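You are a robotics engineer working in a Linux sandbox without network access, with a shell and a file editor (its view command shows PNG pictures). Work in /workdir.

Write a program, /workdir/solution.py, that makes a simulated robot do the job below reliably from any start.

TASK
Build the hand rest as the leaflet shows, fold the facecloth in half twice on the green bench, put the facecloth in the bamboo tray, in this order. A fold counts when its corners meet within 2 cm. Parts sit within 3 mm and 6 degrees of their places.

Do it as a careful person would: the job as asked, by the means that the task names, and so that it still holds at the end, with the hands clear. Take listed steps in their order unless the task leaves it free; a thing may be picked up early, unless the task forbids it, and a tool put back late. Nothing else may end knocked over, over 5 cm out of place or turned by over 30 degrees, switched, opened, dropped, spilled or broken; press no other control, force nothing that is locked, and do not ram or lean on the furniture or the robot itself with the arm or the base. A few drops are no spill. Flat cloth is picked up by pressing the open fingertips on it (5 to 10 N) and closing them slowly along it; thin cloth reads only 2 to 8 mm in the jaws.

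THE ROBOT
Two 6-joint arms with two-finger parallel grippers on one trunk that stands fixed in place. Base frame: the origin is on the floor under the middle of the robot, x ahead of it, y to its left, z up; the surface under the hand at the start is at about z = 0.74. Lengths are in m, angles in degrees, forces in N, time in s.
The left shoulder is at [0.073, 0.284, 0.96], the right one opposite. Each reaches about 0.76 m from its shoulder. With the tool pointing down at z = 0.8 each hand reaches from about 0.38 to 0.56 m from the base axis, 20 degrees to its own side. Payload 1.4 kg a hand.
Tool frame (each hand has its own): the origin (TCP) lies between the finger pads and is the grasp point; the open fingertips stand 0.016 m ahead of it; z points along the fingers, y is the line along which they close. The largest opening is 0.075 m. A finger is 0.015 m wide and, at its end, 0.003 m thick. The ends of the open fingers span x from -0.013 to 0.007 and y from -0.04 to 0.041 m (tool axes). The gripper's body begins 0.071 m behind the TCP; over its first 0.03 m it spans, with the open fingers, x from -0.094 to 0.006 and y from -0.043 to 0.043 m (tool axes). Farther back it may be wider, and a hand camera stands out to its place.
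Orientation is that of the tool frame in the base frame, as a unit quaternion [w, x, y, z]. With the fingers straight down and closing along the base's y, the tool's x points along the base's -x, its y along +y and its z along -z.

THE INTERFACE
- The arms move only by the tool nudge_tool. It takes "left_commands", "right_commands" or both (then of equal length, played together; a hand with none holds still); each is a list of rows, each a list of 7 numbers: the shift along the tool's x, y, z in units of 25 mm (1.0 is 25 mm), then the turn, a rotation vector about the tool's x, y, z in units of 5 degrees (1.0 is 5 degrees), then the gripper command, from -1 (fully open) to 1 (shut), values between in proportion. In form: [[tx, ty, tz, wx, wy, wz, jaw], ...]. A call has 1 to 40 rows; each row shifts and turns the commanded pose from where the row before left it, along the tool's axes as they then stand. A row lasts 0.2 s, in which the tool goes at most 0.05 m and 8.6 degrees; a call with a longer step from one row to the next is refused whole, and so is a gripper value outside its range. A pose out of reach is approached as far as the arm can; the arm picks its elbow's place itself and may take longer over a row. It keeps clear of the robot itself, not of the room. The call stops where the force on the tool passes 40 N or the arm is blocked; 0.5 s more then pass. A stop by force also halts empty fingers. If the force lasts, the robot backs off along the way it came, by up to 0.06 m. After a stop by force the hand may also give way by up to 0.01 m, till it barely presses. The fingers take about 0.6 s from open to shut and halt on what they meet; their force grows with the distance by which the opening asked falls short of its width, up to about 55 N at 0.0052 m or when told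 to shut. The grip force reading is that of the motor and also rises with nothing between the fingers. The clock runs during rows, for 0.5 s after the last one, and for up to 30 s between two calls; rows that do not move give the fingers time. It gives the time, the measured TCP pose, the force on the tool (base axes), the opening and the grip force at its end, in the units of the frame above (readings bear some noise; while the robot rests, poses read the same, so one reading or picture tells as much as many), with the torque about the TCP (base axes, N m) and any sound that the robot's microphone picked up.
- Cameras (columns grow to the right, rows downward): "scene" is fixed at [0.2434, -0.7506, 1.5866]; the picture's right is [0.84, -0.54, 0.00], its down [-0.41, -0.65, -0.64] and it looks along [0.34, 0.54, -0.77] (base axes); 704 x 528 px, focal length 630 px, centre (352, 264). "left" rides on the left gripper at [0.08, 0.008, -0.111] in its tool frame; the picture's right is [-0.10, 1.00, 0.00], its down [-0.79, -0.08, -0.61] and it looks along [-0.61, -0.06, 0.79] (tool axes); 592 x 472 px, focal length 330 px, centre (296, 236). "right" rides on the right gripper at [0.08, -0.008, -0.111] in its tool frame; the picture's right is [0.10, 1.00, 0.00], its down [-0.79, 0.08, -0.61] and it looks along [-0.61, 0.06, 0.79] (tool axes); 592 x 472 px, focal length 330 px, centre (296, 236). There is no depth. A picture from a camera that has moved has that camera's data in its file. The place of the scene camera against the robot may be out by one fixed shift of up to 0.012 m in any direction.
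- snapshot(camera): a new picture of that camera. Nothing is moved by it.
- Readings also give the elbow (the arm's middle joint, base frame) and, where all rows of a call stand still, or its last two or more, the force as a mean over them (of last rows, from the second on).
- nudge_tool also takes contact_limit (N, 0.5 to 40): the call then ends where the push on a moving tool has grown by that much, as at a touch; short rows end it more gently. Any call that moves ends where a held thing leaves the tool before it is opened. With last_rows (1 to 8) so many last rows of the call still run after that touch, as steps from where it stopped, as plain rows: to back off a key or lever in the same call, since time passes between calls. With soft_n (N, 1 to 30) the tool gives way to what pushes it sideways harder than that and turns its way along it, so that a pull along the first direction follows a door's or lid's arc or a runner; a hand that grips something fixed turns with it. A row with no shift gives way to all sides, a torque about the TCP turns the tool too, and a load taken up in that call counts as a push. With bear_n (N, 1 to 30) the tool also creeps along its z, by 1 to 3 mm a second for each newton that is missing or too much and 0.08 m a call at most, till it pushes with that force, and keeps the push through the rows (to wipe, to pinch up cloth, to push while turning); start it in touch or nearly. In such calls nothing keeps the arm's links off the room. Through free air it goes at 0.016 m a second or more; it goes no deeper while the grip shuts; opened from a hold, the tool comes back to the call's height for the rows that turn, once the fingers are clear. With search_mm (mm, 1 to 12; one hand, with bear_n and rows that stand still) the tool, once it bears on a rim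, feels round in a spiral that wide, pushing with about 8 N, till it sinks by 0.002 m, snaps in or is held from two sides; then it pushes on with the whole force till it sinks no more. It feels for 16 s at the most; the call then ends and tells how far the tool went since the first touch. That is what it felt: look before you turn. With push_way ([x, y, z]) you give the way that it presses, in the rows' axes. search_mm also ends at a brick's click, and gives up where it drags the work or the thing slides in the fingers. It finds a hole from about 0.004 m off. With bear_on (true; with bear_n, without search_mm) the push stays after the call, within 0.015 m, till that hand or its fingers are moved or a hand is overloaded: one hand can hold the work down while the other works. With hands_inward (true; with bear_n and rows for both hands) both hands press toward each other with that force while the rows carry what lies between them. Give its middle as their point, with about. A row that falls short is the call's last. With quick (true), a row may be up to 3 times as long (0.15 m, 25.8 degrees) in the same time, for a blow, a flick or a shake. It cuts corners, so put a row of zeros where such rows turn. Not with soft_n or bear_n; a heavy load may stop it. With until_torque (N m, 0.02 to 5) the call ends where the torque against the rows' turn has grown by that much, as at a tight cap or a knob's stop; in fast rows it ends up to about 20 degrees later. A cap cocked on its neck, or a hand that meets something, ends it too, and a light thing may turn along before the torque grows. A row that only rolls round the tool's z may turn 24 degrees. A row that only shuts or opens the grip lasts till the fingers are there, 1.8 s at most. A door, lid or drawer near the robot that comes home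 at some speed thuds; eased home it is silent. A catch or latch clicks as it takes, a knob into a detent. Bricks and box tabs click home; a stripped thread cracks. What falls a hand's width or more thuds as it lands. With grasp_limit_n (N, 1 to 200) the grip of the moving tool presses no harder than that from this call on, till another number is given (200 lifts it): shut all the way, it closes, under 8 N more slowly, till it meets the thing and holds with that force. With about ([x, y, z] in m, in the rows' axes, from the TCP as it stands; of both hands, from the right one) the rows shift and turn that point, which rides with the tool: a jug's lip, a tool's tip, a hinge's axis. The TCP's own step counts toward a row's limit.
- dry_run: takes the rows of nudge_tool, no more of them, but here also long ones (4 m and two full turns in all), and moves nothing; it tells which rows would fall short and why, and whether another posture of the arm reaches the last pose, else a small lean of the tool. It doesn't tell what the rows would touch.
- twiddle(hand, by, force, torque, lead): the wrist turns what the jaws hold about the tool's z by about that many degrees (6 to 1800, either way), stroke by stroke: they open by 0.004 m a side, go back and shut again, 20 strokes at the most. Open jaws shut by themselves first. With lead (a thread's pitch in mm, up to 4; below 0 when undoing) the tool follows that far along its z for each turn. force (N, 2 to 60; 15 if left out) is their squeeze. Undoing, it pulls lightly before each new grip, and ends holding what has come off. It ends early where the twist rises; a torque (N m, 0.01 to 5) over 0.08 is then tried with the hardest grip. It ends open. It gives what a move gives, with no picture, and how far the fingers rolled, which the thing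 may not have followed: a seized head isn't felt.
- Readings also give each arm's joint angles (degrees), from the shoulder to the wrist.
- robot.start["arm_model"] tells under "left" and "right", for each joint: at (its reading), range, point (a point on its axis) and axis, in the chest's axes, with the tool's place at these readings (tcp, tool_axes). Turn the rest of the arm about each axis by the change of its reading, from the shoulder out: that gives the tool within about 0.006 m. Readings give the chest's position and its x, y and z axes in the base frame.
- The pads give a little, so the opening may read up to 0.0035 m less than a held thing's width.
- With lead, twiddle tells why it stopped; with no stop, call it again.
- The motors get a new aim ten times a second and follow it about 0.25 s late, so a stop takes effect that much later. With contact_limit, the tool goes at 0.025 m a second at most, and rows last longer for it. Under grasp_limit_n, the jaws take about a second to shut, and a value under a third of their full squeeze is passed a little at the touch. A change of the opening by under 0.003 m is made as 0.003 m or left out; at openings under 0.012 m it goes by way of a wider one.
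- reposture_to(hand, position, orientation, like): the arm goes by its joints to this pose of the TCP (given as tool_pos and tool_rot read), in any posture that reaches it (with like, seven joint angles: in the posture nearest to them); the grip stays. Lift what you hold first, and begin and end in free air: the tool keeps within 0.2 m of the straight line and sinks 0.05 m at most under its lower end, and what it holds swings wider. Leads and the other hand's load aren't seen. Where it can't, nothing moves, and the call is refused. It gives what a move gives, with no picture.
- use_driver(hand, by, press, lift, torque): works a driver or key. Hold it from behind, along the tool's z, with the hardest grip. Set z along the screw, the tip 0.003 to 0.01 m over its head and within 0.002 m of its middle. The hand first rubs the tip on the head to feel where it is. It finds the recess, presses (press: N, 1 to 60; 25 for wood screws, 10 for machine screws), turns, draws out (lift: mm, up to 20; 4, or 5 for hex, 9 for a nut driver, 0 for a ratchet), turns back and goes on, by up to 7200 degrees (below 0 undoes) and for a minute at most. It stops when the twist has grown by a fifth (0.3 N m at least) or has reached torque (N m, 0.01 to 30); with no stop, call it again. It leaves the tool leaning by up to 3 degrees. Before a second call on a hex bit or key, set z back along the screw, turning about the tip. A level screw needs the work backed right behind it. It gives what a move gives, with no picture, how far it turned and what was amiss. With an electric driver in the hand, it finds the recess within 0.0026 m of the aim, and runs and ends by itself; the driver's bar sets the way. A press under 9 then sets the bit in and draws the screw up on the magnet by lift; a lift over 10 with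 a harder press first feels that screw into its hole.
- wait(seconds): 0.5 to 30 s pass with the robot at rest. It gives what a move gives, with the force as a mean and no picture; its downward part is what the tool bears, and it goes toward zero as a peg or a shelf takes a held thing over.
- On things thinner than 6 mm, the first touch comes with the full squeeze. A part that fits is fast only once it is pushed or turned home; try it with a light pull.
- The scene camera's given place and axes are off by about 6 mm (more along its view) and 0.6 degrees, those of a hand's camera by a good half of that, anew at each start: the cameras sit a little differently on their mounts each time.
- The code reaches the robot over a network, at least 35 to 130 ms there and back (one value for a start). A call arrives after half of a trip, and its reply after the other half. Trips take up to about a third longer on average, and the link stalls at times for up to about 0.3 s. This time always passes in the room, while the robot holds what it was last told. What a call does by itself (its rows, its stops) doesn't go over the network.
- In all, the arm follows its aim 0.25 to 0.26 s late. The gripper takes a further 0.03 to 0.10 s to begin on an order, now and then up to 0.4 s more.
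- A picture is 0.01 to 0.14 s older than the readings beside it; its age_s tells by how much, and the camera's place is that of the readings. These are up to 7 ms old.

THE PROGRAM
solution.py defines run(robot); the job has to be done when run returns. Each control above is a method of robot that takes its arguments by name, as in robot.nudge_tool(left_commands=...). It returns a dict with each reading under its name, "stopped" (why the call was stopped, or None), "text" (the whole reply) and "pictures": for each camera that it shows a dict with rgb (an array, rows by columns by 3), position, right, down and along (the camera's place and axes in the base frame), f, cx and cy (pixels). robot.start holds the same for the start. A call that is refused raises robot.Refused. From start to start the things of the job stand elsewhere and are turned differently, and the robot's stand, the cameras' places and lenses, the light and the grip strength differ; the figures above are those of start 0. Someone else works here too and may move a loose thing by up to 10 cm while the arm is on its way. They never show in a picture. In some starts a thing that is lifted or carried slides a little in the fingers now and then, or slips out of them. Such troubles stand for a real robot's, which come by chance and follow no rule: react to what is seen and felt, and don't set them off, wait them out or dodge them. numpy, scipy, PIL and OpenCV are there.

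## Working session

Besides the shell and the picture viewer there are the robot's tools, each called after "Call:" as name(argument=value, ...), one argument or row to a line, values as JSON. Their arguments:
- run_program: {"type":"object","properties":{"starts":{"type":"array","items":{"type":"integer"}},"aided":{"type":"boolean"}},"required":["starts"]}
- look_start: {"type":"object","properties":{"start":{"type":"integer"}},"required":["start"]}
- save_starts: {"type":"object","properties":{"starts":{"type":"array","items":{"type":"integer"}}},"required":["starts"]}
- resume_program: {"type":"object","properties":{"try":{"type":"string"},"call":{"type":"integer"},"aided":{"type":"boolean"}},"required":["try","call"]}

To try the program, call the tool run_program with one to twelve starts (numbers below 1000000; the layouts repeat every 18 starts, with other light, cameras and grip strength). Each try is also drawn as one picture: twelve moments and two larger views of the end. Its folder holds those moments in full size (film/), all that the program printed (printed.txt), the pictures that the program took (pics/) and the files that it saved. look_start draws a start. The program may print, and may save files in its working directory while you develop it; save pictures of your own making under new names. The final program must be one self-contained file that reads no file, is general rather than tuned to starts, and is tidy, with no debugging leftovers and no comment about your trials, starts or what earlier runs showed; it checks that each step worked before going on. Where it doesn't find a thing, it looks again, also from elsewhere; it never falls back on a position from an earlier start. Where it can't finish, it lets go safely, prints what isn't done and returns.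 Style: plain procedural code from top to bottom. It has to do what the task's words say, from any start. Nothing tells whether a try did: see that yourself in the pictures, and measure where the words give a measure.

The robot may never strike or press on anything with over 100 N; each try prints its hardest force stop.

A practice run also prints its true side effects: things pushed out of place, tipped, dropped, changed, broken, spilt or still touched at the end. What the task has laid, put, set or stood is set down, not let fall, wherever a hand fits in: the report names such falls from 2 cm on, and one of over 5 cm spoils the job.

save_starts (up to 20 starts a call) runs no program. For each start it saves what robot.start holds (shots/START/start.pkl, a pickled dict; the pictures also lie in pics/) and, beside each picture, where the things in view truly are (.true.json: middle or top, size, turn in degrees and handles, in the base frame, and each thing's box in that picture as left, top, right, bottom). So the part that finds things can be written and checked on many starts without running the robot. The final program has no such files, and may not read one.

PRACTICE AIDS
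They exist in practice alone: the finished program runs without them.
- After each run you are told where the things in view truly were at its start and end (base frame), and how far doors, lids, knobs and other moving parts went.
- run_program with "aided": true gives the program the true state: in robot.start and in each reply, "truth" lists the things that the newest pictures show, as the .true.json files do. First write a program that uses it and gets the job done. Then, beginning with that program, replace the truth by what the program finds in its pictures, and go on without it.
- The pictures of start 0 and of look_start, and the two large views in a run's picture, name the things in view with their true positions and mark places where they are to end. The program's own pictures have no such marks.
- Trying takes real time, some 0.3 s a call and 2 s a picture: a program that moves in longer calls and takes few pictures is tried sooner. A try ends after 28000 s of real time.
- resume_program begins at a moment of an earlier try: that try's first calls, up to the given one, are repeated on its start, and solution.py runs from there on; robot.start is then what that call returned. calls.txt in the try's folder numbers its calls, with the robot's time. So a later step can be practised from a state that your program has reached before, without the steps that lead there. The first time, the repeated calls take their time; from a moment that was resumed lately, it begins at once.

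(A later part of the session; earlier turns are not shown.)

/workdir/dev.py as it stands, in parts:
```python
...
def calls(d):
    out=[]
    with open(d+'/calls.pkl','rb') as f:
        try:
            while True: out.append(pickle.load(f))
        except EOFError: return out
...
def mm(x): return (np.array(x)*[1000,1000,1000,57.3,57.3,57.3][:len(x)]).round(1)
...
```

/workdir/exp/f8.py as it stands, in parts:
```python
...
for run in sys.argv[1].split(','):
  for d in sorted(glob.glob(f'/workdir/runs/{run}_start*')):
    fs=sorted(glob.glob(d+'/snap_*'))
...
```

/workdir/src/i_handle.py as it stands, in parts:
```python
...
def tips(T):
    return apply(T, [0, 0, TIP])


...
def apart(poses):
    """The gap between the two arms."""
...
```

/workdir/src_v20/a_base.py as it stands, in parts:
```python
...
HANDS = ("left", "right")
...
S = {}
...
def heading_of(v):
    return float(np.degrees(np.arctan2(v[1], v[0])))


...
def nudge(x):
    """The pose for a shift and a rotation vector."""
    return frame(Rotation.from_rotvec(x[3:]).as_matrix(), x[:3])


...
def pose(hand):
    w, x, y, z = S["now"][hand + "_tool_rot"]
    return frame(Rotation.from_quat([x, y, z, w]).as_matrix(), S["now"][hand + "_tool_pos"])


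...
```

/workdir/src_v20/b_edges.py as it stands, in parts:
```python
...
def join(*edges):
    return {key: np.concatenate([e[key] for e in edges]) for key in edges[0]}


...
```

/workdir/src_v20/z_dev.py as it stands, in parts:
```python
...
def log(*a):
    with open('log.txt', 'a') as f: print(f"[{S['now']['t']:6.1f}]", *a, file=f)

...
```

View /workdir/pics/a.png

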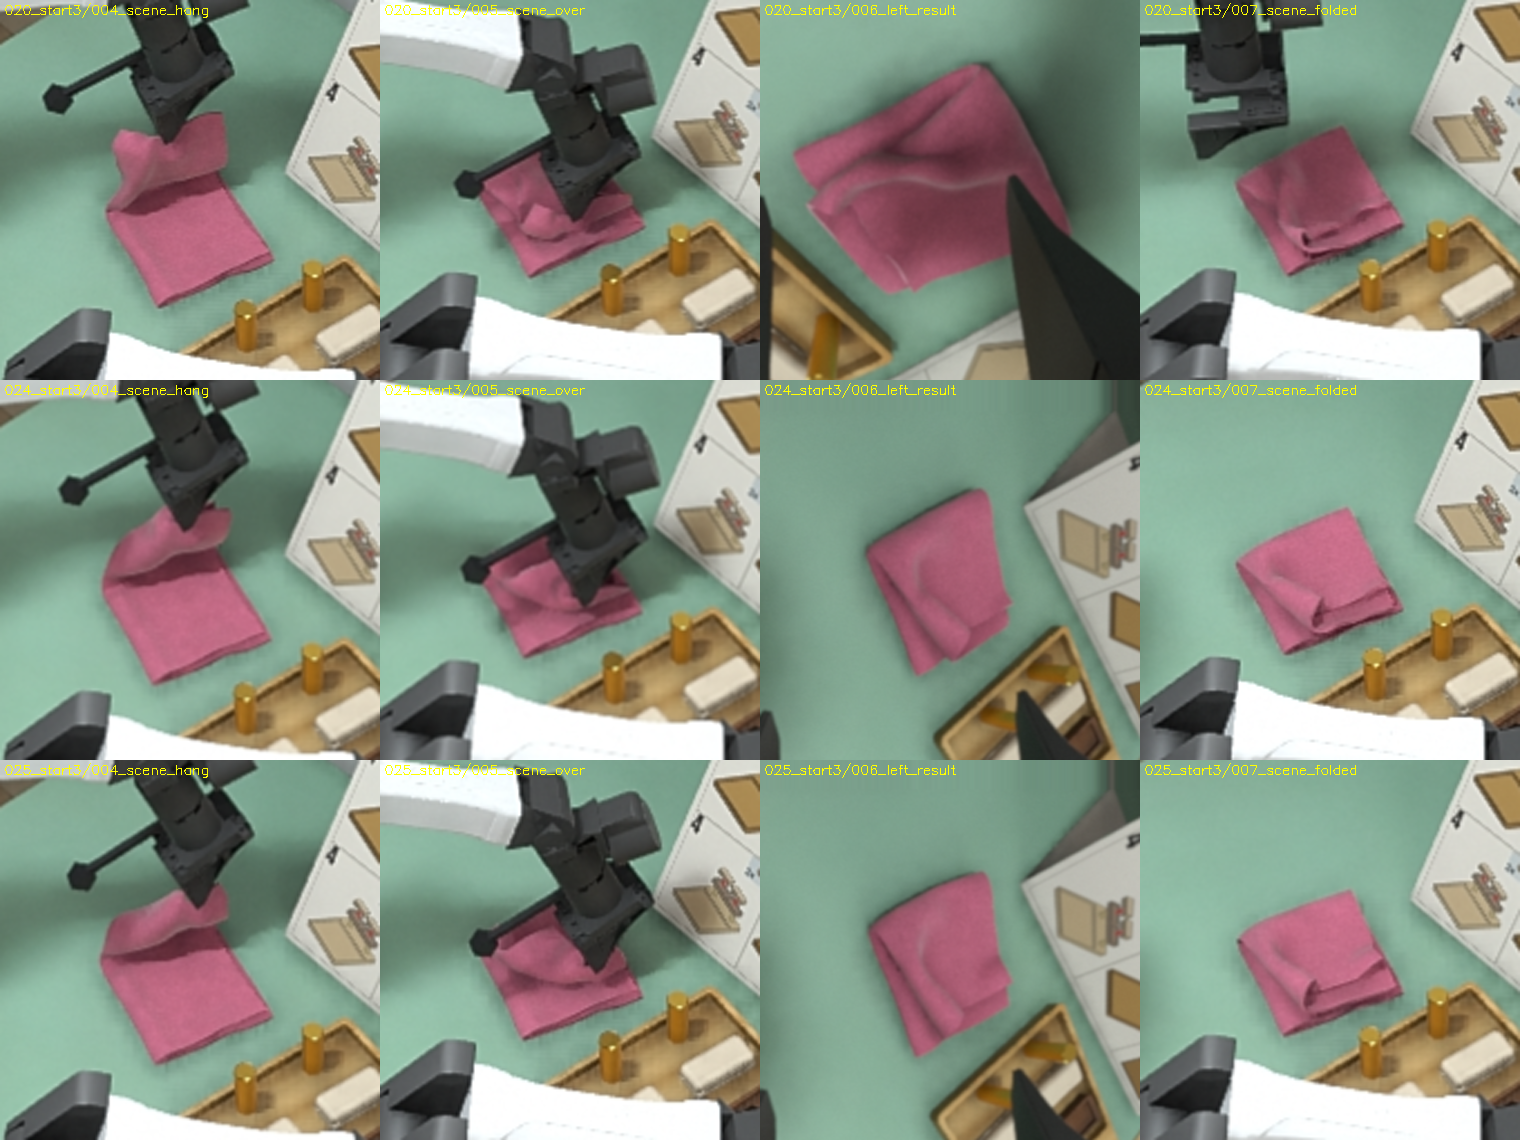

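```bash
cd /workdir && for s in 51 52 36 37 39 40 41; do echo "=== $s"; awk '/\] packet/{f=1} f' runs/035_start$s/log.txt | grep -E 'seize|shut|cut short|replanned|TRUTH pinched|packet' | cut -c1-150 | head -$([ $s = 51 ] && echo 16 || echo 7); done
```

```text
=== 51
[ 569.3] packet [30 -2  1] 25
[ 578.5]   seize right 31 [-2.7 -0.4]
[ 587.3]   shut right [16.1 11.1  2.1] [-1.9, -2.0, 5.5] 0.0078
[ 589.3]   seize left 201 None
[ 612.3] packet [30 -2  1] 25
[ 621.5]   seize right 31 [0.3 9.5]
[ 630.2]   shut right [15.7 13.5  5.4] [-2.1, -1.6, 6.5] 0.0069
[ 637.2]   seize left 192 [-2.8  3.8]
[ 637.2]   replanned 198
[ 637.2]   seize left 240 None
[ 656.8] packet [30 -2  1] 25
[ 666.2]   seize right 31 [ 8.2 11.1]
[ 675.2]   shut right [13.8 13.4  4.5] [-1.3, -2.3, 6.0] 0.0069
[ 682.6]   seize left 175 [ 0.3 -7.8]
[ 682.6]   replanned 181
[ 682.6]   seize left 222 None
=== 52
[ 470.3] packet [30 -2  1] 25
[ 480.8]   seize right 31 [ 3.  -2.6]
[ 489.5]   shut right [20.3  7.   2.2] [-2.3, -1.0, 4.0] 0.0029
[ 497.0]   seize left 37 [  1.3 -12.3]
[ 506.4]   shut left [ 40.9 -25.3  16.5] [-1.4, 0.2, 0.5] 0.0029
[ 507.9] TRUTH pinched open 0.5 top 0.772 [[547, -34, 751], [298, -23, 749], [293, -32, 742], [557, -32, 747]] sides [249, 12, 264, 11] 
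=== 36
[ 538.4] packet [30 -2  1] 25
[ 547.9]   seize right 31 [-1.3 -1. ]
[ 555.1]   cut short: stopped in row 3 (right hand): the force on the tool passed its limit at 40 N (the reading
[ 556.1]   shut right [3.9 7.  7.5] [0.5, -0.8, 1.8] 0.0033
[ 564.0]   seize left 36 [-0.6 -9.2]
[ 572.5]   shut left [22.4 -7.1 -0.9] [-2.6, 1.4, 6.3] 0.0044
[ 574.0] TRUTH pinched open 0.45 top 0.771 [[554, -21, 753], [294, -32, 767], [299, -35, 750], [557, -17, 748]] sides [261, 18, 259, 7] 
=== 37
[ 543.0] packet [32 12  2] 50
[ 554.2]   seize right 44 [-0.6  7.7]
[ 563.1]   shut right [15.1 13.2  5.3] [-1.8, -2.0, 7.8] 0.0081
[ 570.4]   seize left 122 [ 0.  -8.5]
[ 570.4]   replanned 125
[ 580.4]   shut left [57.2 -8.8 25.6] [-1.0, 0.5, 0.1] 0.0019
[ 582.0] TRUTH pinched open 0.48 top 0.78 [[605, 166, 745], [354, 102, 761], [353, 109, 765], [604, 161, 757]] sides [260, 8, 256, 13] 
=== 39
[ 446.6] packet [30 -2  1] 25
[ 455.4]   seize right 26 [5.2 8.4]
[ 464.1]   shut right [15.1  8.3  1.8] [-2.2, -0.7, 7.3] 0.0068
[ 471.6]   seize left 48 [ -0.7 -18.9]
[ 481.8]   shut left [13.1 -1.6 -0.1] [-6.3, 3.0, 11.4] 0.0075
[ 483.7] TRUTH pinched open 0.47 top 0.771 [[580, 13, 749], [321, 10, 745], [322, 14, 746], [581, 37, 744]] sides [259, 4, 260, 25] 
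=== 40
[ 447.4] packet [30  8  1] 34
[ 456.8]   seize right 31 [ 2.  10.2]
[ 466.0]   shut right [15.9 15.3  7.1] [-2.6, -1.7, 5.4] 0.0035
[ 473.4]   seize left 40 [ 6.2 -1.4]
[ 483.6]   shut left [38.  -6.9  3.6] [-1.3, -0.1, 0.5] 0.0033
[ 485.0] TRUTH pinched open 0.49 top 0.767 [[601, 193, 754], [336, 170, 762], [337, 162, 750], [599, 192, 748]] sides [266, 14, 264, 6] 
[ 528.4]   seize right 8 [-0. 19.]
=== 41
[ 546.2] packet [30  3  1] 25
[ 558.9]   seize right 31 [-5.3  7.4]
[ 567.6]   shut right [14.4 12.2  3.9] [-1.9, -1.6, 4.9] 0.0046
[ 574.5]   seize left 101 [ 9.  -3.5]
[ 584.8]   shut left [38.7 -1.6  3.7] [-1.2, 0.4, 1.4] 0.0027
[ 586.2] TRUTH pinched open 0.48 top 0.773 [[602, 216, 743], [345, 146, 744], [339, 163, 759], [601, 216, 754]] sides [266, 23, 267, 11] 
[ 629.9]   seize right 3 [ 0.1 16.6]
```

```bash
cd /workdir && for s in 37 40 41 51 39; do echo "=== $s"; awk '/\] strip/{f=1} f' runs/035_start$s/log.txt | grep -E 'TRUTH (pinched|laid|over|folded)|marks|miss|cut short|STEER' | cut -c1-130 | head -9; done
```

```text
=== 37
[ 502.7] TRUTH pinched open 0.99 top 0.763 [[559, 363, 747], [536, 70, 749], [264, 114, 763], [277, 380, 749]] sides [294, 276, 26
[ 515.2] TRUTH laid open 0.65 top 0.814 [[602, 177, 747], [313, 123, 749], [307, 240, 794], [558, 275, 814]] sides [294, 125, 254,
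[ 515.2]   marks [([19.0, -5.9], 0.0025), (None, 0.0015)]
[ 517.6]   marks [([4.4, -24.0], 0.0015)]
[ 519.6]   marks [([5.0, -12.5], 0.0015)]
[ 523.0]   miss [([6.5, 0.1, 4.3], 0.0025), ([-6.2, -0.6, -3.2], 0.0015)]
[ 523.0] TRUTH over open 0.53 top 0.768 [[609, 174, 745], [329, 84, 750], [334, 116, 768], [597, 190, 768]] sides [294, 37, 273, 3
[ 543.0] TRUTH folded open 0.53 top 0.762 [[614, 174, 745], [331, 82, 747], [330, 98, 762], [612, 168, 756]] sides [298, 22, 291, 
[ 582.0] TRUTH pinched open 0.48 top 0.78 [[605, 166, 745], [354, 102, 761], [353, 109, 765], [604, 161, 757]] sides [260, 8, 256,
=== 40
[ 408.3] TRUTH pinched open 0.96 top 0.758 [[339, 341, 753], [266, 55, 754], [542, -2, 744], [609, 285, 751]] sides [295, 282, 295
[ 420.3] TRUTH laid open 0.64 top 0.814 [[572, 307, 814], [286, 263, 794], [319, 156, 744], [607, 208, 752]] sides [290, 123, 293,
[ 420.3]   marks [([19.0, -0.9], 0.0024), (None, 0.0022)]
[ 422.5]   marks [([4.4, -9.0], 0.0022)]
[ 424.4]   marks [([0.0, -2.5], 0.0022)]
[ 427.3]   miss [([1.3, 1.2, 0.6], 0.0024), ([-2.1, -3.1, -2.6], 0.0022)]
[ 427.3] TRUTH over open 0.53 top 0.77 [[605, 222, 770], [315, 167, 751], [320, 150, 743], [610, 201, 752]] sides [296, 19, 295, 2
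[ 447.4] TRUTH folded open 0.53 top 0.758 [[609, 199, 755], [321, 152, 749], [316, 140, 743], [608, 199, 748]] sides [292, 14, 298
[ 485.0] TRUTH pinched open 0.49 top 0.767 [[601, 193, 754], [336, 170, 762], [337, 162, 750], [599, 192, 748]] sides [266, 14, 26
=== 41
[ 513.1] TRUTH pinched open 0.97 top 0.759 [[596, 274, 744], [559, -13, 747], [286, 29, 758], [324, 302, 754]] sides [289, 276, 27
[ 525.3] TRUTH laid open 0.61 top 0.814 [[607, 229, 743], [317, 162, 747], [287, 269, 797], [550, 300, 814]] sides [298, 122, 265,
[ 525.3]   marks [([24.0, 26.6], 0.0034), (None, 0.0025)]
[ 527.4]   marks [([9.4, -34.0], 0.0025)]
[ 529.5]   marks [([2.5, -2.5], 0.0025)]
[ 533.2]   miss [([0.5, 1.3, -0.5], 0.0034), ([-4.6, -2.9, -5.0], 0.0025)]
[ 533.2] TRUTH over open 0.53 top 0.771 [[612, 222, 743], [323, 144, 749], [323, 173, 760], [592, 243, 771]] sides [299, 31, 278, 
[ 546.2] TRUTH folded open 0.52 top 0.762 [[608, 221, 743], [325, 130, 747], [325, 151, 750], [606, 221, 754]] sides [297, 21, 290
[ 586.2] TRUTH pinched open 0.48 top 0.773 [[602, 216, 743], [345, 146, 744], [339, 163, 759], [601, 216, 754]] sides [266, 23, 26
=== 51
[ 530.1] TRUTH pinched open 0.98 top 0.763 [[596, 339, 745], [531, 49, 743], [268, 133, 763], [332, 402, 761]] sides [297, 277, 27
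[ 542.3] TRUTH laid open 0.64 top 0.815 [[588, 181, 745], [299, 144, 743], [305, 253, 811], [566, 289, 815]] sides [291, 129, 264,
[ 542.3]   marks [([-8.5, -0.9], 0.0024), (None, 0.0024)]
[ 544.3]   marks [([11.9, -16.5], 0.0024)]
[ 546.3]   marks [([0.0, -5.0], 0.0024)]
[ 549.4]   miss [([1.6, 0.5, 0.4], 0.0024), ([-2.8, -2.5, -4.8], 0.0024)]
[ 549.4] TRUTH over open 0.52 top 0.774 [[591, 183, 745], [306, 122, 744], [306, 145, 767], [577, 205, 774]] sides [291, 33, 278, 
[ 569.3] TRUTH folded open 0.53 top 0.765 [[590, 184, 745], [307, 102, 743], [301, 119, 765], [578, 179, 754]] sides [295, 28, 284
[ 612.3] TRUTH folded open 0.52 top 0.761 [[588, 182, 745], [309, 111, 748], [304, 124, 761], [576, 178, 754]] sides [288, 19, 277
=== 39
[ 407.4] TRUTH pinched open 0.92 top 0.764 [[373, 247, 746], [317, -19, 764], [581, -85, 743], [626, 204, 755]] sides [272, 273, 2
[ 420.0] TRUTH laid open 0.52 top 0.819 [[571, 105, 804], [306, 65, 811], [294, 10, 743], [586, 50, 754]] sides [268, 88, 295, 76]
[ 420.0]   marks [([-1.0, 39.1], 0.0051), ([0.9, 32.5], 0.0024)]
[ 421.7]   marks [([-2.5, 0.0], 0.0024)]
[ 423.4]   marks [([0.0, 0.0], 0.0024)]
[ 426.4]   miss [([2.8, 0.6, 1.6], 0.0051), ([-4.9, -0.8, -1.0], 0.0024)]
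[ 426.4] TRUTH over open 0.47 top 0.774 [[585, 59, 759], [306, 11, 772], [294, 11, 743], [589, 43, 755]] sides [283, 31, 297, 17] 
[ 446.6] TRUTH folded open 0.53 top 0.761 [[592, 16, 749], [299, -2, 747], [296, 10, 743], [594, 40, 744]] sides [294, 13, 300, 25
[ 483.7] TRUTH pinched open 0.47 top 0.771 [[580, 13, 749], [321, 10, 745], [322, 14, 746], [581, 37, 744]] sides [259, 4, 260, 25
```

```bash
cd /workdir && cat > exp/c1.py <<'EOF'
# calls between two times: c1.py run start t0 t1 hand
exec(open('/workdir/dev.py').read())
d=f'/workdir/runs/{sys.argv[1]}_start{sys.argv[2]}'; t0,t1=map(float,sys.argv[3:5]); h=sys.argv[5]
for c in calls(d):
    r=c['reply']
    if t0<=r['t']<=t1:
        S['now']=r; T=pose(h); n=len(c['kw'].get(h+'_commands') or [])
        A=c['aim'][h]
        for row_ in c['kw'].get(h+'_commands') or []: A=A@nudge(np.array(row_[:6])*([0.025]*3+[np.radians(5)]*3))
        print('%.1f'%r['t'],n,'tip',mm(tips(T)).round(),'aim-pose',mm(tips(A)-tips(T)).round(),'F',r[h+'_contact_force'],'op',r[h+'_opening'],'q',np.round(r[h+'_joint angles']).astype(int).tolist(),(str(r['stopped'])[:70] if r['stopped'] else ''), 'SHORT' if 'out of reach' in r['text'] else '')
EOF
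python3 exp/c1.py 035 37 569 582 left; echo; python3 exp/c1.py 035 52 496 508 left; echo; python3 exp/c1.py 035 40 472 485 left; echo; python3 exp/c1.py 035 36 547 558 right
```

```text
570.4 24 tip [296. 211. 807.] aim-pose [-1.  2.  3.] F [-0.9, 0.6, 0.6] op 0.075 q [6, -9, 0, 158, 5, 59, -61]  
572.4 6 tip [297. 204. 768.] aim-pose [-2.  3.  1.] F [-0.2, 0.1, 1.1] op 0.0459 q [8, 4, 0, 162, -14, 59, -59]  
573.8 4 tip [296. 205. 752.] aim-pose [-2.  3.  2.] F [0.2, 0.6, 1.0] op 0.0459 q [8, 9, 0, 164, -20, 60, -59]  
575.2 4 tip [296. 204. 744.] aim-pose [-2.  4. -4.] F [-7.1, 8.3, 18.6] op 0.0459 q [8, 13, 0, 164, -25, 59, -59]  
577.6 9 tip [332. 190. 765.] aim-pose [2. 2. 4.] F [0.6, 0.8, -0.8] op 0.0459 q [8, 13, 0, 163, -32, 56, -59]  
579.6 7 tip [354. 195. 766.] aim-pose [-1.  2.  1.] F [-0.4, -0.9, 0.1] op 0.0019 q [6, 16, 0, 159, -31, 56, -61]  
580.4 1 tip [354. 195. 766.] aim-pose [-1.  2.  1.] F [-1.0, 0.5, 0.1] op 0.0019 q [6, 16, 0, 159, -31, 56, -61]  
582.0 5 tip [350. 199. 766.] aim-pose [2. 2. 4.] F [0.2, 0.0, -2.7] op 0.0019 q [8, 13, 0, 150, -11, 60, -59]  

497.0 26 tip [266. 108. 807.] aim-pose [-1. -0.  4.] F [2.5, -0.2, -1.1] op 0.0747 q [34, -3, 0, 152, 4, 65, -53]  
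498.8 6 tip [266.  95. 769.] aim-pose [0. 1. 2.] F [1.9, 0.7, -0.8] op 0.0458 q [36, 8, 0, 154, -12, 66, -51]  
500.2 4 tip [266.  96. 755.] aim-pose [2. 1. 2.] F [-1.4, 0.0, 1.3] op 0.0458 q [36, 13, 0, 154, -15, 66, -51]  
501.6 4 tip [267.  96. 745.] aim-pose [ 1.  0. -3.] F [-2.4, 5.5, 15.5] op 0.0458 q [36, 16, 0, 155, -18, 66, -51]  
503.6 7 tip [289.  73. 761.] aim-pose [ 2. -0.  4.] F [1.9, -0.1, -1.0] op 0.0458 q [36, 16, 0, 154, -25, 65, -51]  
505.6 7 tip [309.  71. 759.] aim-pose [3. 2. 4.] F [-1.3, 1.0, 0.7] op 0.0029 q [34, 19, 0, 150, -23, 63, -53]  
506.4 1 tip [309.  71. 759.] aim-pose [3. 2. 4.] F [-1.4, 0.2, 0.5] op 0.0029 q [34, 19, 0, 150, -23, 63, -53]  
507.9 5 tip [306.  73. 761.] aim-pose [ 3. -0.  4.] F [-0.1, 0.1, -2.3] op 0.0029 q [35, 18, 0, 143, -9, 64, -52]  

473.4 25 tip [287. 272. 809.] aim-pose [-1. -2.  2.] F [0.0, 0.6, -0.5] op 0.075 q [-8, -6, 0, 151, 25, 58, -83]  
475.3 6 tip [295. 269. 770.] aim-pose [-4. -3. -0.] F [-1.1, 0.6, 0.0] op 0.046 q [-8, 4, 0, 154, 10, 57, -84]  
476.7 4 tip [291. 268. 755.] aim-pose [-2. -2. -0.] F [-1.0, 1.1, 0.8] op 0.046 q [-8, 8, 0, 156, 4, 57, -83]  
478.0 4 tip [291. 268. 741.] aim-pose [-3. -2. -1.] F [-1.2, -2.0, 0.7] op 0.046 q [-8, 12, 0, 157, -1, 57, -83]  
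479.2 3 tip [291. 267. 741.] aim-pose [-2. -1. -5.] F [-5.7, 4.5, 15.9] op 0.046 q [-8, 13, 0, 157, -1, 56, -83]  
480.9 6 tip [312. 261. 748.] aim-pose [-1. -2.  1.] F [-1.4, 0.1, 1.2] op 0.046 q [-8, 13, 0, 156, -5, 54, -83]  
482.9 7 tip [331. 262. 746.] aim-pose [-0. -0. -0.] F [-1.0, -0.2, 0.8] op 0.0033 q [-8, 17, 0, 152, -3, 53, -83]  
483.6 1 tip [331. 262. 746.] aim-pose [-0. -0. -0.] F [-1.3, -0.1, 0.5] op 0.0033 q [-8, 17, 0, 152, -3, 53, -83]  
485.0 4 tip [328. 261. 748.] aim-pose [-0.  0.  2.] F [0.1, -0.3, -0.7] op 0.0033 q [-6, 16, 0, 148, 4, 56, -81]  

547.9 27 tip [257. -36. 820.] aim-pose [14.  8.  2.] F [-0.2, 0.1, 0.3] op 0.075 q [50, 5, 0, 138, 10, 75, -40]  
549.8 6 tip [268. -26. 779.] aim-pose [19.  6.  0.] F [0.4, -0.5, 1.2] op 0.046 q [51, 14, 0, 143, -8, 77, -41]  
551.2 4 tip [270. -30. 764.] aim-pose [19.  7.  0.] F [0.8, -0.2, 0.7] op 0.046 q [50, 17, 0, 143, -12, 78, -41]  
552.6 4 tip [269. -30. 753.] aim-pose [20.  7. -3.] F [-1.2, -2.1, 7.7] op 0.046 q [50, 19, 0, 144, -15, 78, -41]  
554.0 4 tip [270. -31. 753.] aim-pose [15.  2. -8.] F [-1.7, -2.5, 12.4] op 0.046 q [50, 20, 0, 144, -15, 78, -41]  
555.1 7 tip [266. -31. 752.] aim-pose [ 40.   4. -10.] F [0.7, 0.1, 0.6] op 0.0264 q [50, 20, 0, 144, -14, 77, -40] stopped in row 3 (right hand): the force on the tool passed its limit  
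556.1 1 tip [273. -22. 759.] aim-pose [-8. -9. -7.] F [0.5, -0.8, 1.8] op 0.0033 q [50, 19, 0, 144, -16, 77, -41]  
```

```bash
cd /workdir && cat > exp/p1.py <<'EOF'
# all pinches: p1.py runs
exec(open('/workdir/dev.py').read())
rows=[]
for run in sys.argv[1].split(','):
  for d in sorted(glob.glob(f'/workdir/runs/{run}_start*')):
    C=calls(d)
    for i,c in enumerate(C):
        for h in HANDS:
            R=c['kw'].get(h+'_commands') or []
            if len(R)==7 and R[-1][6]>0.99 and R[0][6]<0.3 and len(c['kw'])==1 and i+2<len(C) and R[0][6]!=R[1][6]:
                w=round((1-R[0][6])/2*75*7/6)
                F=lambda k:C[k]['reply'][h+'_contact_force'][2]
                def tp(k): S['now']=C[k]['reply']; return tips(pose(h))
                S['now']=C[i-2]['reply']; T=pose(h)
                rows.append((w,h[0],d[-11:].replace('_start','/').lstrip('s/'),round(C[i]['reply']['t']),F(i-2),F(i-1),F(i),F(i+1),mm(tp(i-1)-tp(i-2)).round().tolist(),mm(tp(i+1)-tp(i-1)).round().tolist(),round(1000*C[i+2]['reply'][h+'_opening'],1),round(np.degrees(np.arccos(-T[2,2]))),'STOP'*bool(c['reply']['stopped'])))
W=[int(w) for w in sys.argv[2].split(',')]
for r in sorted(rows):
    if r[0] in W: print(*r)
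import collections
for w in (40,46,60):
    o=np.array([r[10] for r in rows if r[0]==w]); f=np.array([r[5] for r in rows if r[0]==w]); print(w,len(o),'empty',(o<1).sum(),'stops',sum(bool(r[12]) for r in rows if r[0]==w),'force',np.percentile(f,[0,10,50,90,100]).round(1),'open',np.percentile(o,[5,25,50,75,95]))
EOF
python3 exp/p1.py 034,035 46,60
```

```text
46 l 034/0 367 8.9 10.1 6.3 5.6 [-0.0, 0.0, -0.0] [20.0, -6.0, -1.0] 4.0 38 
46 l 034/12 489 11.5 -1.0 2.4 0.6 [13.0, -7.0, 7.0] [19.0, -0.0, -2.0] 4.8 41 
46 l 034/19 345 15.8 0.3 2.5 3.1 [7.0, -8.0, 3.0] [24.0, 0.0, -1.0] 2.6 41 
46 l 034/22 368 11.4 1.1 2.5 2.9 [7.0, -3.0, 1.0] [22.0, -6.0, 4.0] 5.4 40 
46 l 034/23 491 10.8 0.8 4.6 3.8 [5.0, -4.0, 1.0] [22.0, -5.0, 3.0] 5.9 42 
46 l 034/3 330 13.3 -1.4 2.4 0.8 [18.0, -18.0, 14.0] [23.0, -2.0, 1.0] 2.4 44 
46 l 034/33 485 16.8 1.7 2.2 0.7 [21.0, -9.0, 11.0] [20.0, 2.0, -1.0] 6.0 45 
46 l 034/8 340 14.9 10.7 2.4 2.1 [0.0, -1.0, 1.0] [37.0, -12.0, 5.0] 3.5 39 
46 l 035/36 572 7.2 11.5 6.8 6.3 [-0.0, 0.0, -0.0] [22.0, -6.0, -1.0] 4.2 37 
46 l 035/37 580 18.6 -0.8 0.1 0.1 [36.0, -14.0, 21.0] [22.0, 5.0, 0.0] 1.9 41 
46 l 035/39 481 4.1 6.0 11.0 11.4 [-2.0, 2.0, -3.0] [12.0, 0.0, -2.0] 3.7 39 
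46 l 035/40 483 15.9 1.2 0.8 0.5 [21.0, -6.0, 7.0] [19.0, 1.0, -1.0] 3.3 35 
46 l 035/41 584 14.1 -0.6 1.0 1.4 [18.0, -5.0, 6.0] [21.0, 4.0, -0.0] 2.5 35 
46 l 035/48 492 9.0 8.8 11.6 12.2 [-0.0, -0.0, -1.0] [8.0, 0.0, -2.0] 2.6 40 
46 l 035/50 446 13.1 -0.2 3.1 1.8 [20.0, -18.0, 18.0] [14.0, -0.0, -2.0] 2.0 41 
46 l 035/50 509 6.7 7.5 8.7 9.3 [-0.0, -0.0, -0.0] [14.0, 2.0, -2.0] 6.6 44 
46 l 035/52 506 15.5 -1.0 0.7 0.5 [22.0, -23.0, 16.0] [20.0, -2.0, -2.0] 2.9 37 
46 r 034/0 349 9.8 9.9 1.3 0.9 [-1.0, -0.0, -0.0] [8.0, 11.0, 7.0] 3.2 34 STOP
46 r 034/12 473 4.3 6.6 5.2 5.7 [-1.0, -0.0, -0.0] [19.0, 11.0, 1.0] 3.8 30 
46 r 034/14 262 5.5 3.9 6.2 6.0 [-0.0, -0.0, 0.0] [18.0, 8.0, 1.0] 4.6 34 
46 r 034/16 326 6.1 4.8 4.7 5.7 [-1.0, -0.0, -0.0] [18.0, 7.0, 0.0] 4.6 31 
46 r 034/19 327 4.0 7.1 4.3 8.4 [-1.0, -1.0, -1.0] [15.0, 8.0, -0.0] 3.7 29 
46 r 034/2 306 9.1 9.7 6.2 6.6 [-0.0, -0.0, -0.0] [20.0, 10.0, -1.0] 5.3 31 
46 r 034/22 351 2.6 9.0 8.3 8.4 [-2.0, -0.0, -1.0] [11.0, 4.0, -1.0] 3.8 33 
46 r 034/23 472 3.8 7.3 6.1 5.7 [-1.0, -0.0, -0.0] [16.0, 4.0, -0.0] 5.5 33 
46 r 034/29 364 4.5 6.4 5.2 5.4 [-1.0, -0.0, -0.0] [16.0, 7.0, -0.0] 4.2 35 
46 r 034/3 313 8.5 7.5 7.8 6.9 [-1.0, -0.0, -0.0] [19.0, 8.0, -0.0] 3.6 33 
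46 r 034/33 468 5.1 5.6 6.3 5.7 [0.0, -0.0, -0.0] [16.0, 12.0, 1.0] 7.2 33 
46 r 034/8 321 5.3 6.3 4.9 4.5 [-1.0, 0.0, -0.0] [19.0, 10.0, 0.0] 3.2 35 
46 r 035/36 555 7.7 12.4 0.6 1.8 [0.0, -0.0, -0.0] [4.0, 8.0, 6.0] 3.3 33 STOP
46 r 035/37 562 4.7 6.1 6.3 7.8 [-0.0, -0.0, -0.0] [16.0, 14.0, 2.0] 7.4 26 
46 r 035/39 463 4.3 6.5 7.4 7.3 [-0.0, -0.0, -1.0] [16.0, 8.0, -0.0] 6.8 29 
46 r 035/40 465 8.4 6.2 4.2 5.4 [-2.0, 1.0, -0.0] [17.0, 16.0, 1.0] 3.5 33 
46 r 035/41 567 5.2 7.0 5.1 4.9 [-0.0, -0.0, -0.0] [14.0, 12.0, 0.0] 4.6 32 
46 r 035/48 475 8.0 4.2 7.4 7.3 [0.0, -1.0, 0.0] [21.0, 8.0, 0.0] 4.4 26 
46 r 035/50 429 8.0 6.0 6.1 6.1 [-0.0, -0.0, -0.0] [21.0, 12.0, 0.0] 4.8 34 
46 r 035/50 491 3.8 6.9 8.2 9.7 [0.0, -1.0, -1.0] [15.0, 9.0, 2.0] 5.2 30 
46 r 035/51 586 6.0 7.1 4.5 5.5 [-0.0, -1.0, -1.0] [18.0, 11.0, -3.0] 3.6 33 
46 r 035/51 629 6.2 5.6 6.2 6.5 [0.0, -0.0, 0.0] [17.0, 12.0, 0.0] 3.9 33 
46 r 035/51 674 3.8 7.1 6.8 6.0 [0.0, 1.0, -1.0] [12.0, 7.0, -2.0] 6.9 34 
46 r 035/51 721 4.5 8.1 7.1 7.0 [-1.0, 0.0, -1.0] [12.0, 6.0, -4.0] 7.5 34 
46 r 035/51 767 5.1 6.1 4.5 5.1 [-1.0, -0.0, -0.0] [19.0, 10.0, -1.0] 3.6 33 
46 r 035/51 812 6.5 8.1 5.4 3.6 [-0.0, -0.0, -0.0] [17.0, 11.0, -3.0] 2.1 33 
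46 r 035/51 857 6.6 7.5 5.0 5.9 [-0.0, -0.0, -0.0] [17.0, 10.0, -2.0] 2.7 33 
46 r 035/52 489 5.4 6.0 4.1 4.0 [-0.0, -0.0, -0.0] [21.0, 7.0, 0.0] 2.9 31 
60 r 034/0 415 3.8 8.4 7.6 7.0 [0.0, -1.0, -2.0] [-7.0, 17.0, -1.0] 6.4 40 
60 r 034/0 463 2.4 6.1 9.0 8.2 [-0.0, -0.0, -1.0] [-15.0, 13.0, 1.0] 8.4 17 
60 r 034/0 511 2.8 7.1 9.1 8.4 [-0.0, 0.0, -1.0] [-13.0, 11.0, -1.0] 8.0 23 
60 r 034/12 539 3.7 6.6 5.8 6.1 [-0.0, -0.0, 0.0] [-2.0, 19.0, -4.0] 6.4 41 
60 r 034/12 592 2.8 5.3 8.3 8.5 [-0.0, -1.0, -1.0] [-11.0, 14.0, -2.0] 4.2 20 
60 r 034/12 608 2.5 9.1 9.8 8.4 [-0.0, -1.0, -1.0] [-10.0, 16.0, -3.0] 3.2 23 
60 r 034/12 648 1.6 8.3 9.4 8.3 [-0.0, -1.0, -1.0] [-7.0, 14.0, -3.0] 7.5 20 
60 r 034/19 398 5.0 5.9 4.8 4.8 [1.0, 0.0, -0.0] [-5.0, 22.0, -2.0] 3.7 41 
60 r 034/19 417 2.5 10.5 11.2 10.9 [-0.0, -2.0, -2.0] [-8.0, 19.0, -2.0] 7.0 41 
60 r 034/19 466 2.8 6.1 7.4 5.7 [-0.0, -1.0, -1.0] [-8.0, 13.0, -4.0] 2.2 41 
60 r 034/19 485 3.0 10.0 1.3 2.0 [0.0, -2.0, -1.0] [1.0, 4.0, 3.0] 8.1 42 STOP
60 r 034/19 539 5.2 6.2 5.1 5.6 [-0.0, -0.0, -0.0] [-9.0, 18.0, -4.0] 2.2 37 
60 r 034/19 557 2.4 10.3 11.8 11.0 [1.0, -2.0, -2.0] [-0.0, -4.0, -10.0] 1.5 42 
60 r 034/22 424 2.8 6.3 7.1 7.4 [-1.0, -1.0, -1.0] [-12.0, 16.0, 1.0] 7.3 30 
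60 r 034/22 478 2.7 7.4 9.1 9.1 [-0.0, -1.0, -1.0] [-9.0, 21.0, 2.0] 4.6 16 
60 r 034/22 495 3.5 7.5 7.7 8.5 [-1.0, 0.0, -2.0] [-9.0, 14.0, -1.0] 6.7 19 
60 r 034/33 534 4.1 6.6 6.0 7.3 [0.0, 0.0, -1.0] [-7.0, 14.0, -6.0] 2.4 45 
60 r 034/8 391 2.9 8.6 7.8 7.8 [0.0, -2.0, -1.0] [-7.0, 20.0, 2.0] 7.0 38 
60 r 034/8 443 3.5 6.0 7.9 7.3 [1.0, -2.0, -1.0] [-12.0, 20.0, -0.0] 8.0 25 
60 r 034/8 495 3.6 8.8 9.2 10.1 [-1.0, -0.0, -1.0] [-9.0, 18.0, 1.0] 7.3 25 
60 r 035/36 626 3.6 7.0 9.1 8.1 [-0.0, -1.0, -1.0] [13.0, 19.0, -2.0] 5.5 30 
60 r 035/36 643 4.2 7.0 11.0 10.2 [0.0, -0.0, -1.0] [8.0, 18.0, -3.0] 6.6 28 
60 r 035/40 537 3.2 8.6 8.9 9.2 [-0.0, -1.0, -1.0] [18.0, 18.0, 0.0] 7.7 19 
60 r 035/41 638 6.4 10.6 1.3 0.0 [-0.0, -0.0, -0.0] [1.0, 2.0, -0.0] 2.1 18 STOP
60 r 035/41 655 6.7 10.1 7.0 6.7 [-1.0, -0.0, -0.0] [18.0, 20.0, -4.0] 2.5 21 
60 r 035/41 694 6.2 6.0 7.2 7.6 [-0.0, -0.0, -0.0] [20.0, 24.0, -1.0] 6.5 18 
60 r 035/50 567 6.5 7.8 7.0 7.2 [-0.0, -0.0, -0.0] [20.0, 20.0, -2.0] 7.6 19 
40 147 empty 3 stops 0 force [ 1.3  5.6  7.1  9.1 12. ] open [2.3  2.55 3.2  4.2  6.62]
46 45 empty 0 stops 2 force [-1.4 -0.4  6.3  9.8 12.4] open [2.16 3.2  3.8  5.2  7.14]
60 27 empty 0 stops 2 force [ 5.3  6.   7.4 10.2 10.6] open [2.13 3.45 6.5  7.4  8.07]
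```

```bash
cd /workdir && cat > exp/k47.py <<'EOF'
exec(open('/workdir/dev.py').read())
import re
for run in sys.argv[1].split(','):
  for d in sorted(glob.glob(f'/workdir/runs/{run}_start*')):
    for c in calls(d):
        r=c['reply']; t=r['text']
        if 'other arm' in t:
            S['now']=r; P={h:pose(h) for h in HANDS}
            m=re.search(r'[^.]*other arm[^.]*\.\d*[^.]*',t)
            print(d[-11:],round(r['t']),'apart',round(1000*apart(P)),*[(h[0],mm(tips(P[h])).round().tolist(),'z',P[h][:3,2].round(2).tolist(),'hd',round(heading_of(-P[h][:3,0])),np.round(r[h+'_joint angles']).astype(int).tolist()) for h in HANDS],m.group(0)[-110:])
EOF
python3 exp/k47.py 031,032,034,035 | cut -c1-400; python3 -c "
exec(open('/workdir/dev.py').read())
print(S['arm'])"
```

```text
035_start44 495 apart -20 ('l', [313.0, 296.0, 762.0], 'z', [-0.0, -0.06, -1.0], 'hd', 84, [-11, 19, 0, 136, 27, 87, 72]) ('r', [266.0, 66.0, 760.0], 'z', [-0.03, -0.04, -1.0], 'hd', 80, [62, 56, 0, 69, 57, 90, -18]) each, approached as far as the arm can: row 2 (row 2: the arm would meet the other arm; short by 0.003 m and 1
035_start48 500 apart -2 ('l', [325.0, 102.0, 958.0], 'z', [0.07, -0.5, -0.86], 'hd', -83, [30, 0, 0, 108, 53, 66, -49]) ('r', [355.0, 1.0, 955.0], 'z', [-0.16, 0.38, -0.91], 'hd', 96, [40, 32, 0, 66, 74, 67, -55]) each, approached as far as the arm can: row 6 (row 6: the arm would meet the other arm; short by 0.009 m and 1
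035_start48 501 apart -2 ('l', [328.0, 100.0, 956.0], 'z', [0.08, -0.5, -0.86], 'hd', -83, [30, 0, 0, 108, 52, 67, -49]) ('r', [357.0, -2.0, 955.0], 'z', [-0.15, 0.38, -0.91], 'hd', 96, [40, 32, 0, 66, 74, 67, -55]) each, approached as far as the arm can: row 1 (row 1: the arm would meet the other arm; short by 0.007 m and 1
035_start48 504 apart -13 ('l', [303.0, 116.0, 932.0], 'z', [-0.02, -0.36, -0.93], 'hd', -82, [32, 3, 0, 108, 58, 72, -48]) ('r', [355.0, -21.0, 943.0], 'z', [-0.11, 0.19, -0.98], 'hd', 96, [43, 34, 0, 64, 79, 78, -53]) reach, approached as far as the arm can: row 2 (row 2: the arm would meet the other arm; short by 0.01 m and 0
035_start48 504 apart -13 ('l', [303.0, 116.0, 932.0], 'z', [-0.02, -0.36, -0.93], 'hd', -82, [32, 3, 0, 108, 58, 72, -48]) ('r', [355.0, -21.0, 943.0], 'z', [-0.11, 0.19, -0.98], 'hd', 96, [43, 34, 0, 64, 79, 78, -53]) each, approached as far as the arm can: row 1 (row 1: the arm would meet the other arm; short by 0.004 m and 0
035_start48 506 apart -12 ('l', [308.0, 109.0, 940.0], 'z', [0.01, -0.39, -0.92], 'hd', -83, [32, 2, 0, 108, 57, 71, -48]) ('r', [356.0, -27.0, 963.0], 'z', [-0.12, 0.15, -0.98], 'hd', 97, [43, 36, 0, 56, 87, 79, -55]) reach, approached as far as the arm can: row 4 (row 4: the arm would meet the other arm; short by 0.01 m and 0
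{'left': {'base': array([0.0599, 0.3   , 0.96  ]), 'offset': np.float64(0.01999024922149798), 'links': [np.float64(0.2639930550107619), np.float64(0.25225566383958953), np.float64(0.07405085910175732)], 'wrist': array([-0.044 ,  0.0001, -0.1663]), 'kink': np.float64(13.78680051194356), 'range': array([[-148.,  173.],
       [ -88.,  118.],
       [   2.,  175.],
       [ -88.,   88.],
       [   2.,  178.],
       [-118.,  118.]]), 'sign': np.float64(-1.0)}, 'right': {'base': array([ 0.0601, -0.3   ,  0.96  ]), 'offset': np.float64(0.01995645418709446), 'links': [np.float64(0.26397003625349), np.float64(0.2522756827147223), np.float64(0.07400211191295178)], 'wrist': array([-0.044 ,  0.    , -0.1663]), 'kink': np.float64(13.775616857648984), 'range': array([[-148.,  173.],
       [ -88.,  118.],
       [   2.,  175.],
       [ -88.,   88.],
       [   2.,  178.],
       [-118.,  118.]]), 'sign': np.float64(1.0)}}Traceback (most recent call last):
  File "/workdir/exp/k47.py", line 10, in <module>
    print(d[-11:],round(r['t']),'apart',round(1000*apart(P)),*[(h[0],mm(tips(P[h])).round().tolist(),'z',P[h][:3,2].round(2).tolist(),'hd',round(heading_of(-P[h][:3,0])),np.round(r[h+'_joint angles']).astype(int).tolist()) for h in HANDS],m.group(0)[-110:])
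                                                                                                                                                                                                                                               ^^^^^^^
AttributeError: 'NoneType' object has no attribute 'group'
```

```bash
cd /workdir && cat > exp/f10.py <<'EOF'
# fold 1 per hand: opening, top-low at over and at the end, movement of the low corner from laid to over to the end
import re,sys,ast,glob,numpy as np
for run in sys.argv[1].split(','):
  for d in sorted(glob.glob(f'/workdir/runs/{run}_start*')):
    txt=open(d+'/log.txt').read(); k=txt.find('] strip')
    if k<0: continue
    t=txt[k:]; g=lambda tag:np.array(ast.literal_eval(re.search(r'TRUTH '+tag+r' open \S+ top \S+ (\[\[.*?\]\])',t).group(1)),float)
    try: H,L,O,E=g('hang'),g('laid'),g('over'),g('folded')
    except AttributeError: continue
    near=np.argsort(H[:,0]); n=sorted(near[:2],key=lambda i:H[i,2]); fa=sorted(near[2:],key=lambda i:H[i,2]); o=[*n,*fa]
    L,O,E=L[o],O[o],E[o]; a=E[2]-E[0]; a[2]=0; a/=np.linalg.norm(a); R=np.array([a,np.cross([0,0,1],a),[0,0,1]]); L,O,E=L@R.T,O@R.T,E@R.T
    m=ast.literal_eval(re.search(r'miss (.*)',t).group(1)); f=lambda v:'(%3d,%3d,%3d)'%tuple(v); f2=lambda v:'(%3d,%3d)'%tuple(v[:2])
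    par=re.search(r'GROUP (\S+)',txt)
    print(d[-11:].replace('_start','/')[-6:].ljust(6),par.group(1) if par else '','| '.join('%s %.1f over%s end%s low%s%s miss%s'%(h,1000*mm[1],f(O[j]-O[i]),f(E[j]-E[i]),f2(O[i]-L[i]),f2(E[i]-O[i]),f(np.array(mm[0]))) for h,i,j,mm in (('R',0,1,m[1]),('L',2,3,m[0]))))
EOF
python3 exp/f10.py 034,035
```

```text
/034/0  R 2.2 over(  4, 11, 16) end(  6,  5,  6) low(  0, -4)( -3, -6) miss( -5, -3, -2)| L 2.8 over(  4, 23, 17) end(  3,  0,  6) low(  1, -7)( -2, -3) miss( -2,  2, -3)
034/12  R 2.5 over( 16,  6, 13) end( 11, -5, -1) low(  0,  0)(  5, -3) miss( -2, -2, -2)| L 2.5 over(  6, 22, 23) end(  7,  1, 11) low(  0,-10)(  7,  2) miss(  0,  1, -2)
034/14  R 3.3 over( 15, 15,  7) end( 11, -7, 18) low( -1,  0)(  0,  0) miss( -3, -2,  1)| L 2.2 over( -5, 15, 16) end(  2,  0, 17) low(  0,  0)(  0, -1) miss(  1,  0,  1)
034/16  R 3.8 over( 16, 15,  9) end( 13, -8, 18) low(  0, -2)(  1, -2) miss( -5, -1, -2)| L 2.7 over(  0, 14,  6) end(  7, -2,  9) low(  0, -7)(  3,  2) miss(  2,  0,  2)
034/19  R 3.0 over(  6,  7, 22) end(  4,  0,  6) low( -1, -6)(  0,  0) miss( -3, -1,  0)| L 2.2 over(  2, 23, 19) end(  5,  0, 11) low(  1, -6)( -2,  0) miss(  2,  0,  0)
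/034/2  R 3.0 over( 21, 10,  8) end( 13, -9, 19) low( -2,  1)( -2, -1) miss( -9,  0,  0)| L 2.3 over(  0, 27, 13) end(  5,  4,  6) low(  0,-15)( -4, -5) miss(  9,  1,  5)
034/22  R 2.4 over( 13,  5, 25) end(  2, -5,  5) low(  1, -3)(  0,  0) miss(-12, -1, -3)| L 2.4 over(  0, 22, 21) end(  1, -3,  7) low(  3, -6)( -5, -5) miss( 23, -2, 16)
034/23  R 2.3 over( -3, 12, 21) end( -3,  2,  7) low( 28, -5)(  0,  0) miss(-12,  0, -3)| L 2.7 over(-10,  7, 32) end(  1,-23, 16) low( 31,-65)( -6,  0) miss(  6,  1, -6)
034/29  R 2.8 over( 16, 18, 11) end(  7, -7, 18) low(  1, -9)( -1,  1) miss( -3,  0, -2)| L 2.4 over(  1, 22, 18) end(  5,  0,  6) low(  0, -1)( -1,  0) miss(  3,  0,  1)
/034/3  R 2.4 over(  5,  7, 18) end(  5,  0,  6) low(  3, -1)(-14, -3) miss( -6, -3,  0)| L 2.4 over(  2, 23, 14) end(  2,  1,  5) low(  4,-14)(-15, -2) miss(  1,  0,  0)
034/33  R 3.0 over( 15,  5, 24) end( 11, -5,  5) low(  0, -4)(  0,  0) miss( -4,  0, -2)| L 2.7 over( -1, 20, 24) end(  0, -2,  9) low(  2, -5)(  0, -2) miss(  3,  0,  0)
/034/8  R 2.4 over( 10, 10, 22) end( 11,  4,  6) low(  1, -4)(  0, -5) miss( -7, -1, -3)| L 2.4 over(  3, 23, 18) end(  7,  4,  5) low(  3,-10)(  1, -2) miss(  5,  0,  1)
035/36  R 3.3 over(  8, 17,  8) end(  6,  6, 15) low( -3, -4)( -4, -7) miss( -3, -1,  1)| L 2.9 over( -2, 22, 17) end(  0, -2,  7) low( -1, -8)( -2, -1) miss(  1,  1, -2)
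035/37  R 1.5 over( 14, 28, 18) end(  3, 15, 15) low(  3,-42)(  1, -2) miss( -6,  0, -3)| L 2.5 over( -6, 18, 23) end( -3, -5, 11) low(  5, -5)(  4, -1) miss(  6,  0,  4)
035/39  R 2.4 over( 11, -1, 29) end(  1,-12,  4) low(  0,  0)(  1, -1) miss( -4,  0, -1)| L 5.1 over( -2, 16,  4) end( -4,-23,  5) low(  2, -7)(  4, -3) miss(  2,  0,  1)
035/40  R 2.2 over( -1, 17,  8) end(  7, 10,  6) low(  0, -6)( -5, -9) miss( -2, -3, -2)| L 2.4 over(  0, 21, 18) end(  0,  0,  7) low(  1, -7)( -2, -1) miss(  1,  1,  0)
035/41  R 2.5 over(  8, 27, 11) end(  6, 19,  3) low(  0,-18)( -2,-13) miss( -4, -2, -5)| L 3.4 over(-12, 26, 28) end( -1,  0, 11) low(  2, -8)( -4,  0) miss(  0,  1,  0)
035/48  R 3.6 over(  5, 30,  9) end(  8,-15,  7) low( 10,-21)(-16,-13) miss(-15, -6, -3)| L 2.4 over(  0,  5, 21) end(  1,-21,  8) low(  2, -4)( -8, -1) miss( 12,  1,  7)
035/50  R 3.4 over(  6, 23,  7) end(  7,  3, 17) low( -5,-13)(  9, -6) miss( -1,  0,  0)| L 2.4 over( -4, 23, 20) end( -1,  0, 17) low( -4, -3)( 17,  0) miss(-15,  7,-18)
035/51  R 2.4 over(  6, 22, 23) end( -1, 17, 22) low(  0,-23)( -4,-19) miss( -2, -2, -4)| L 2.4 over( -7, 25, 29) end(-12, -1,  9) low(  3,  1)(  0,  1) miss(  1,  0,  0)
035/52  R 3.2 over(  1, 10, 14) end( -2,  6,  5) low( -2, -3)( -6, -5) miss( -4, -2,  1)| L 3.2 over( -8, 21, 16) end( -9,  0,  5) low(  0, -6)( -3, -2) miss(  1,  0,  0)
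```

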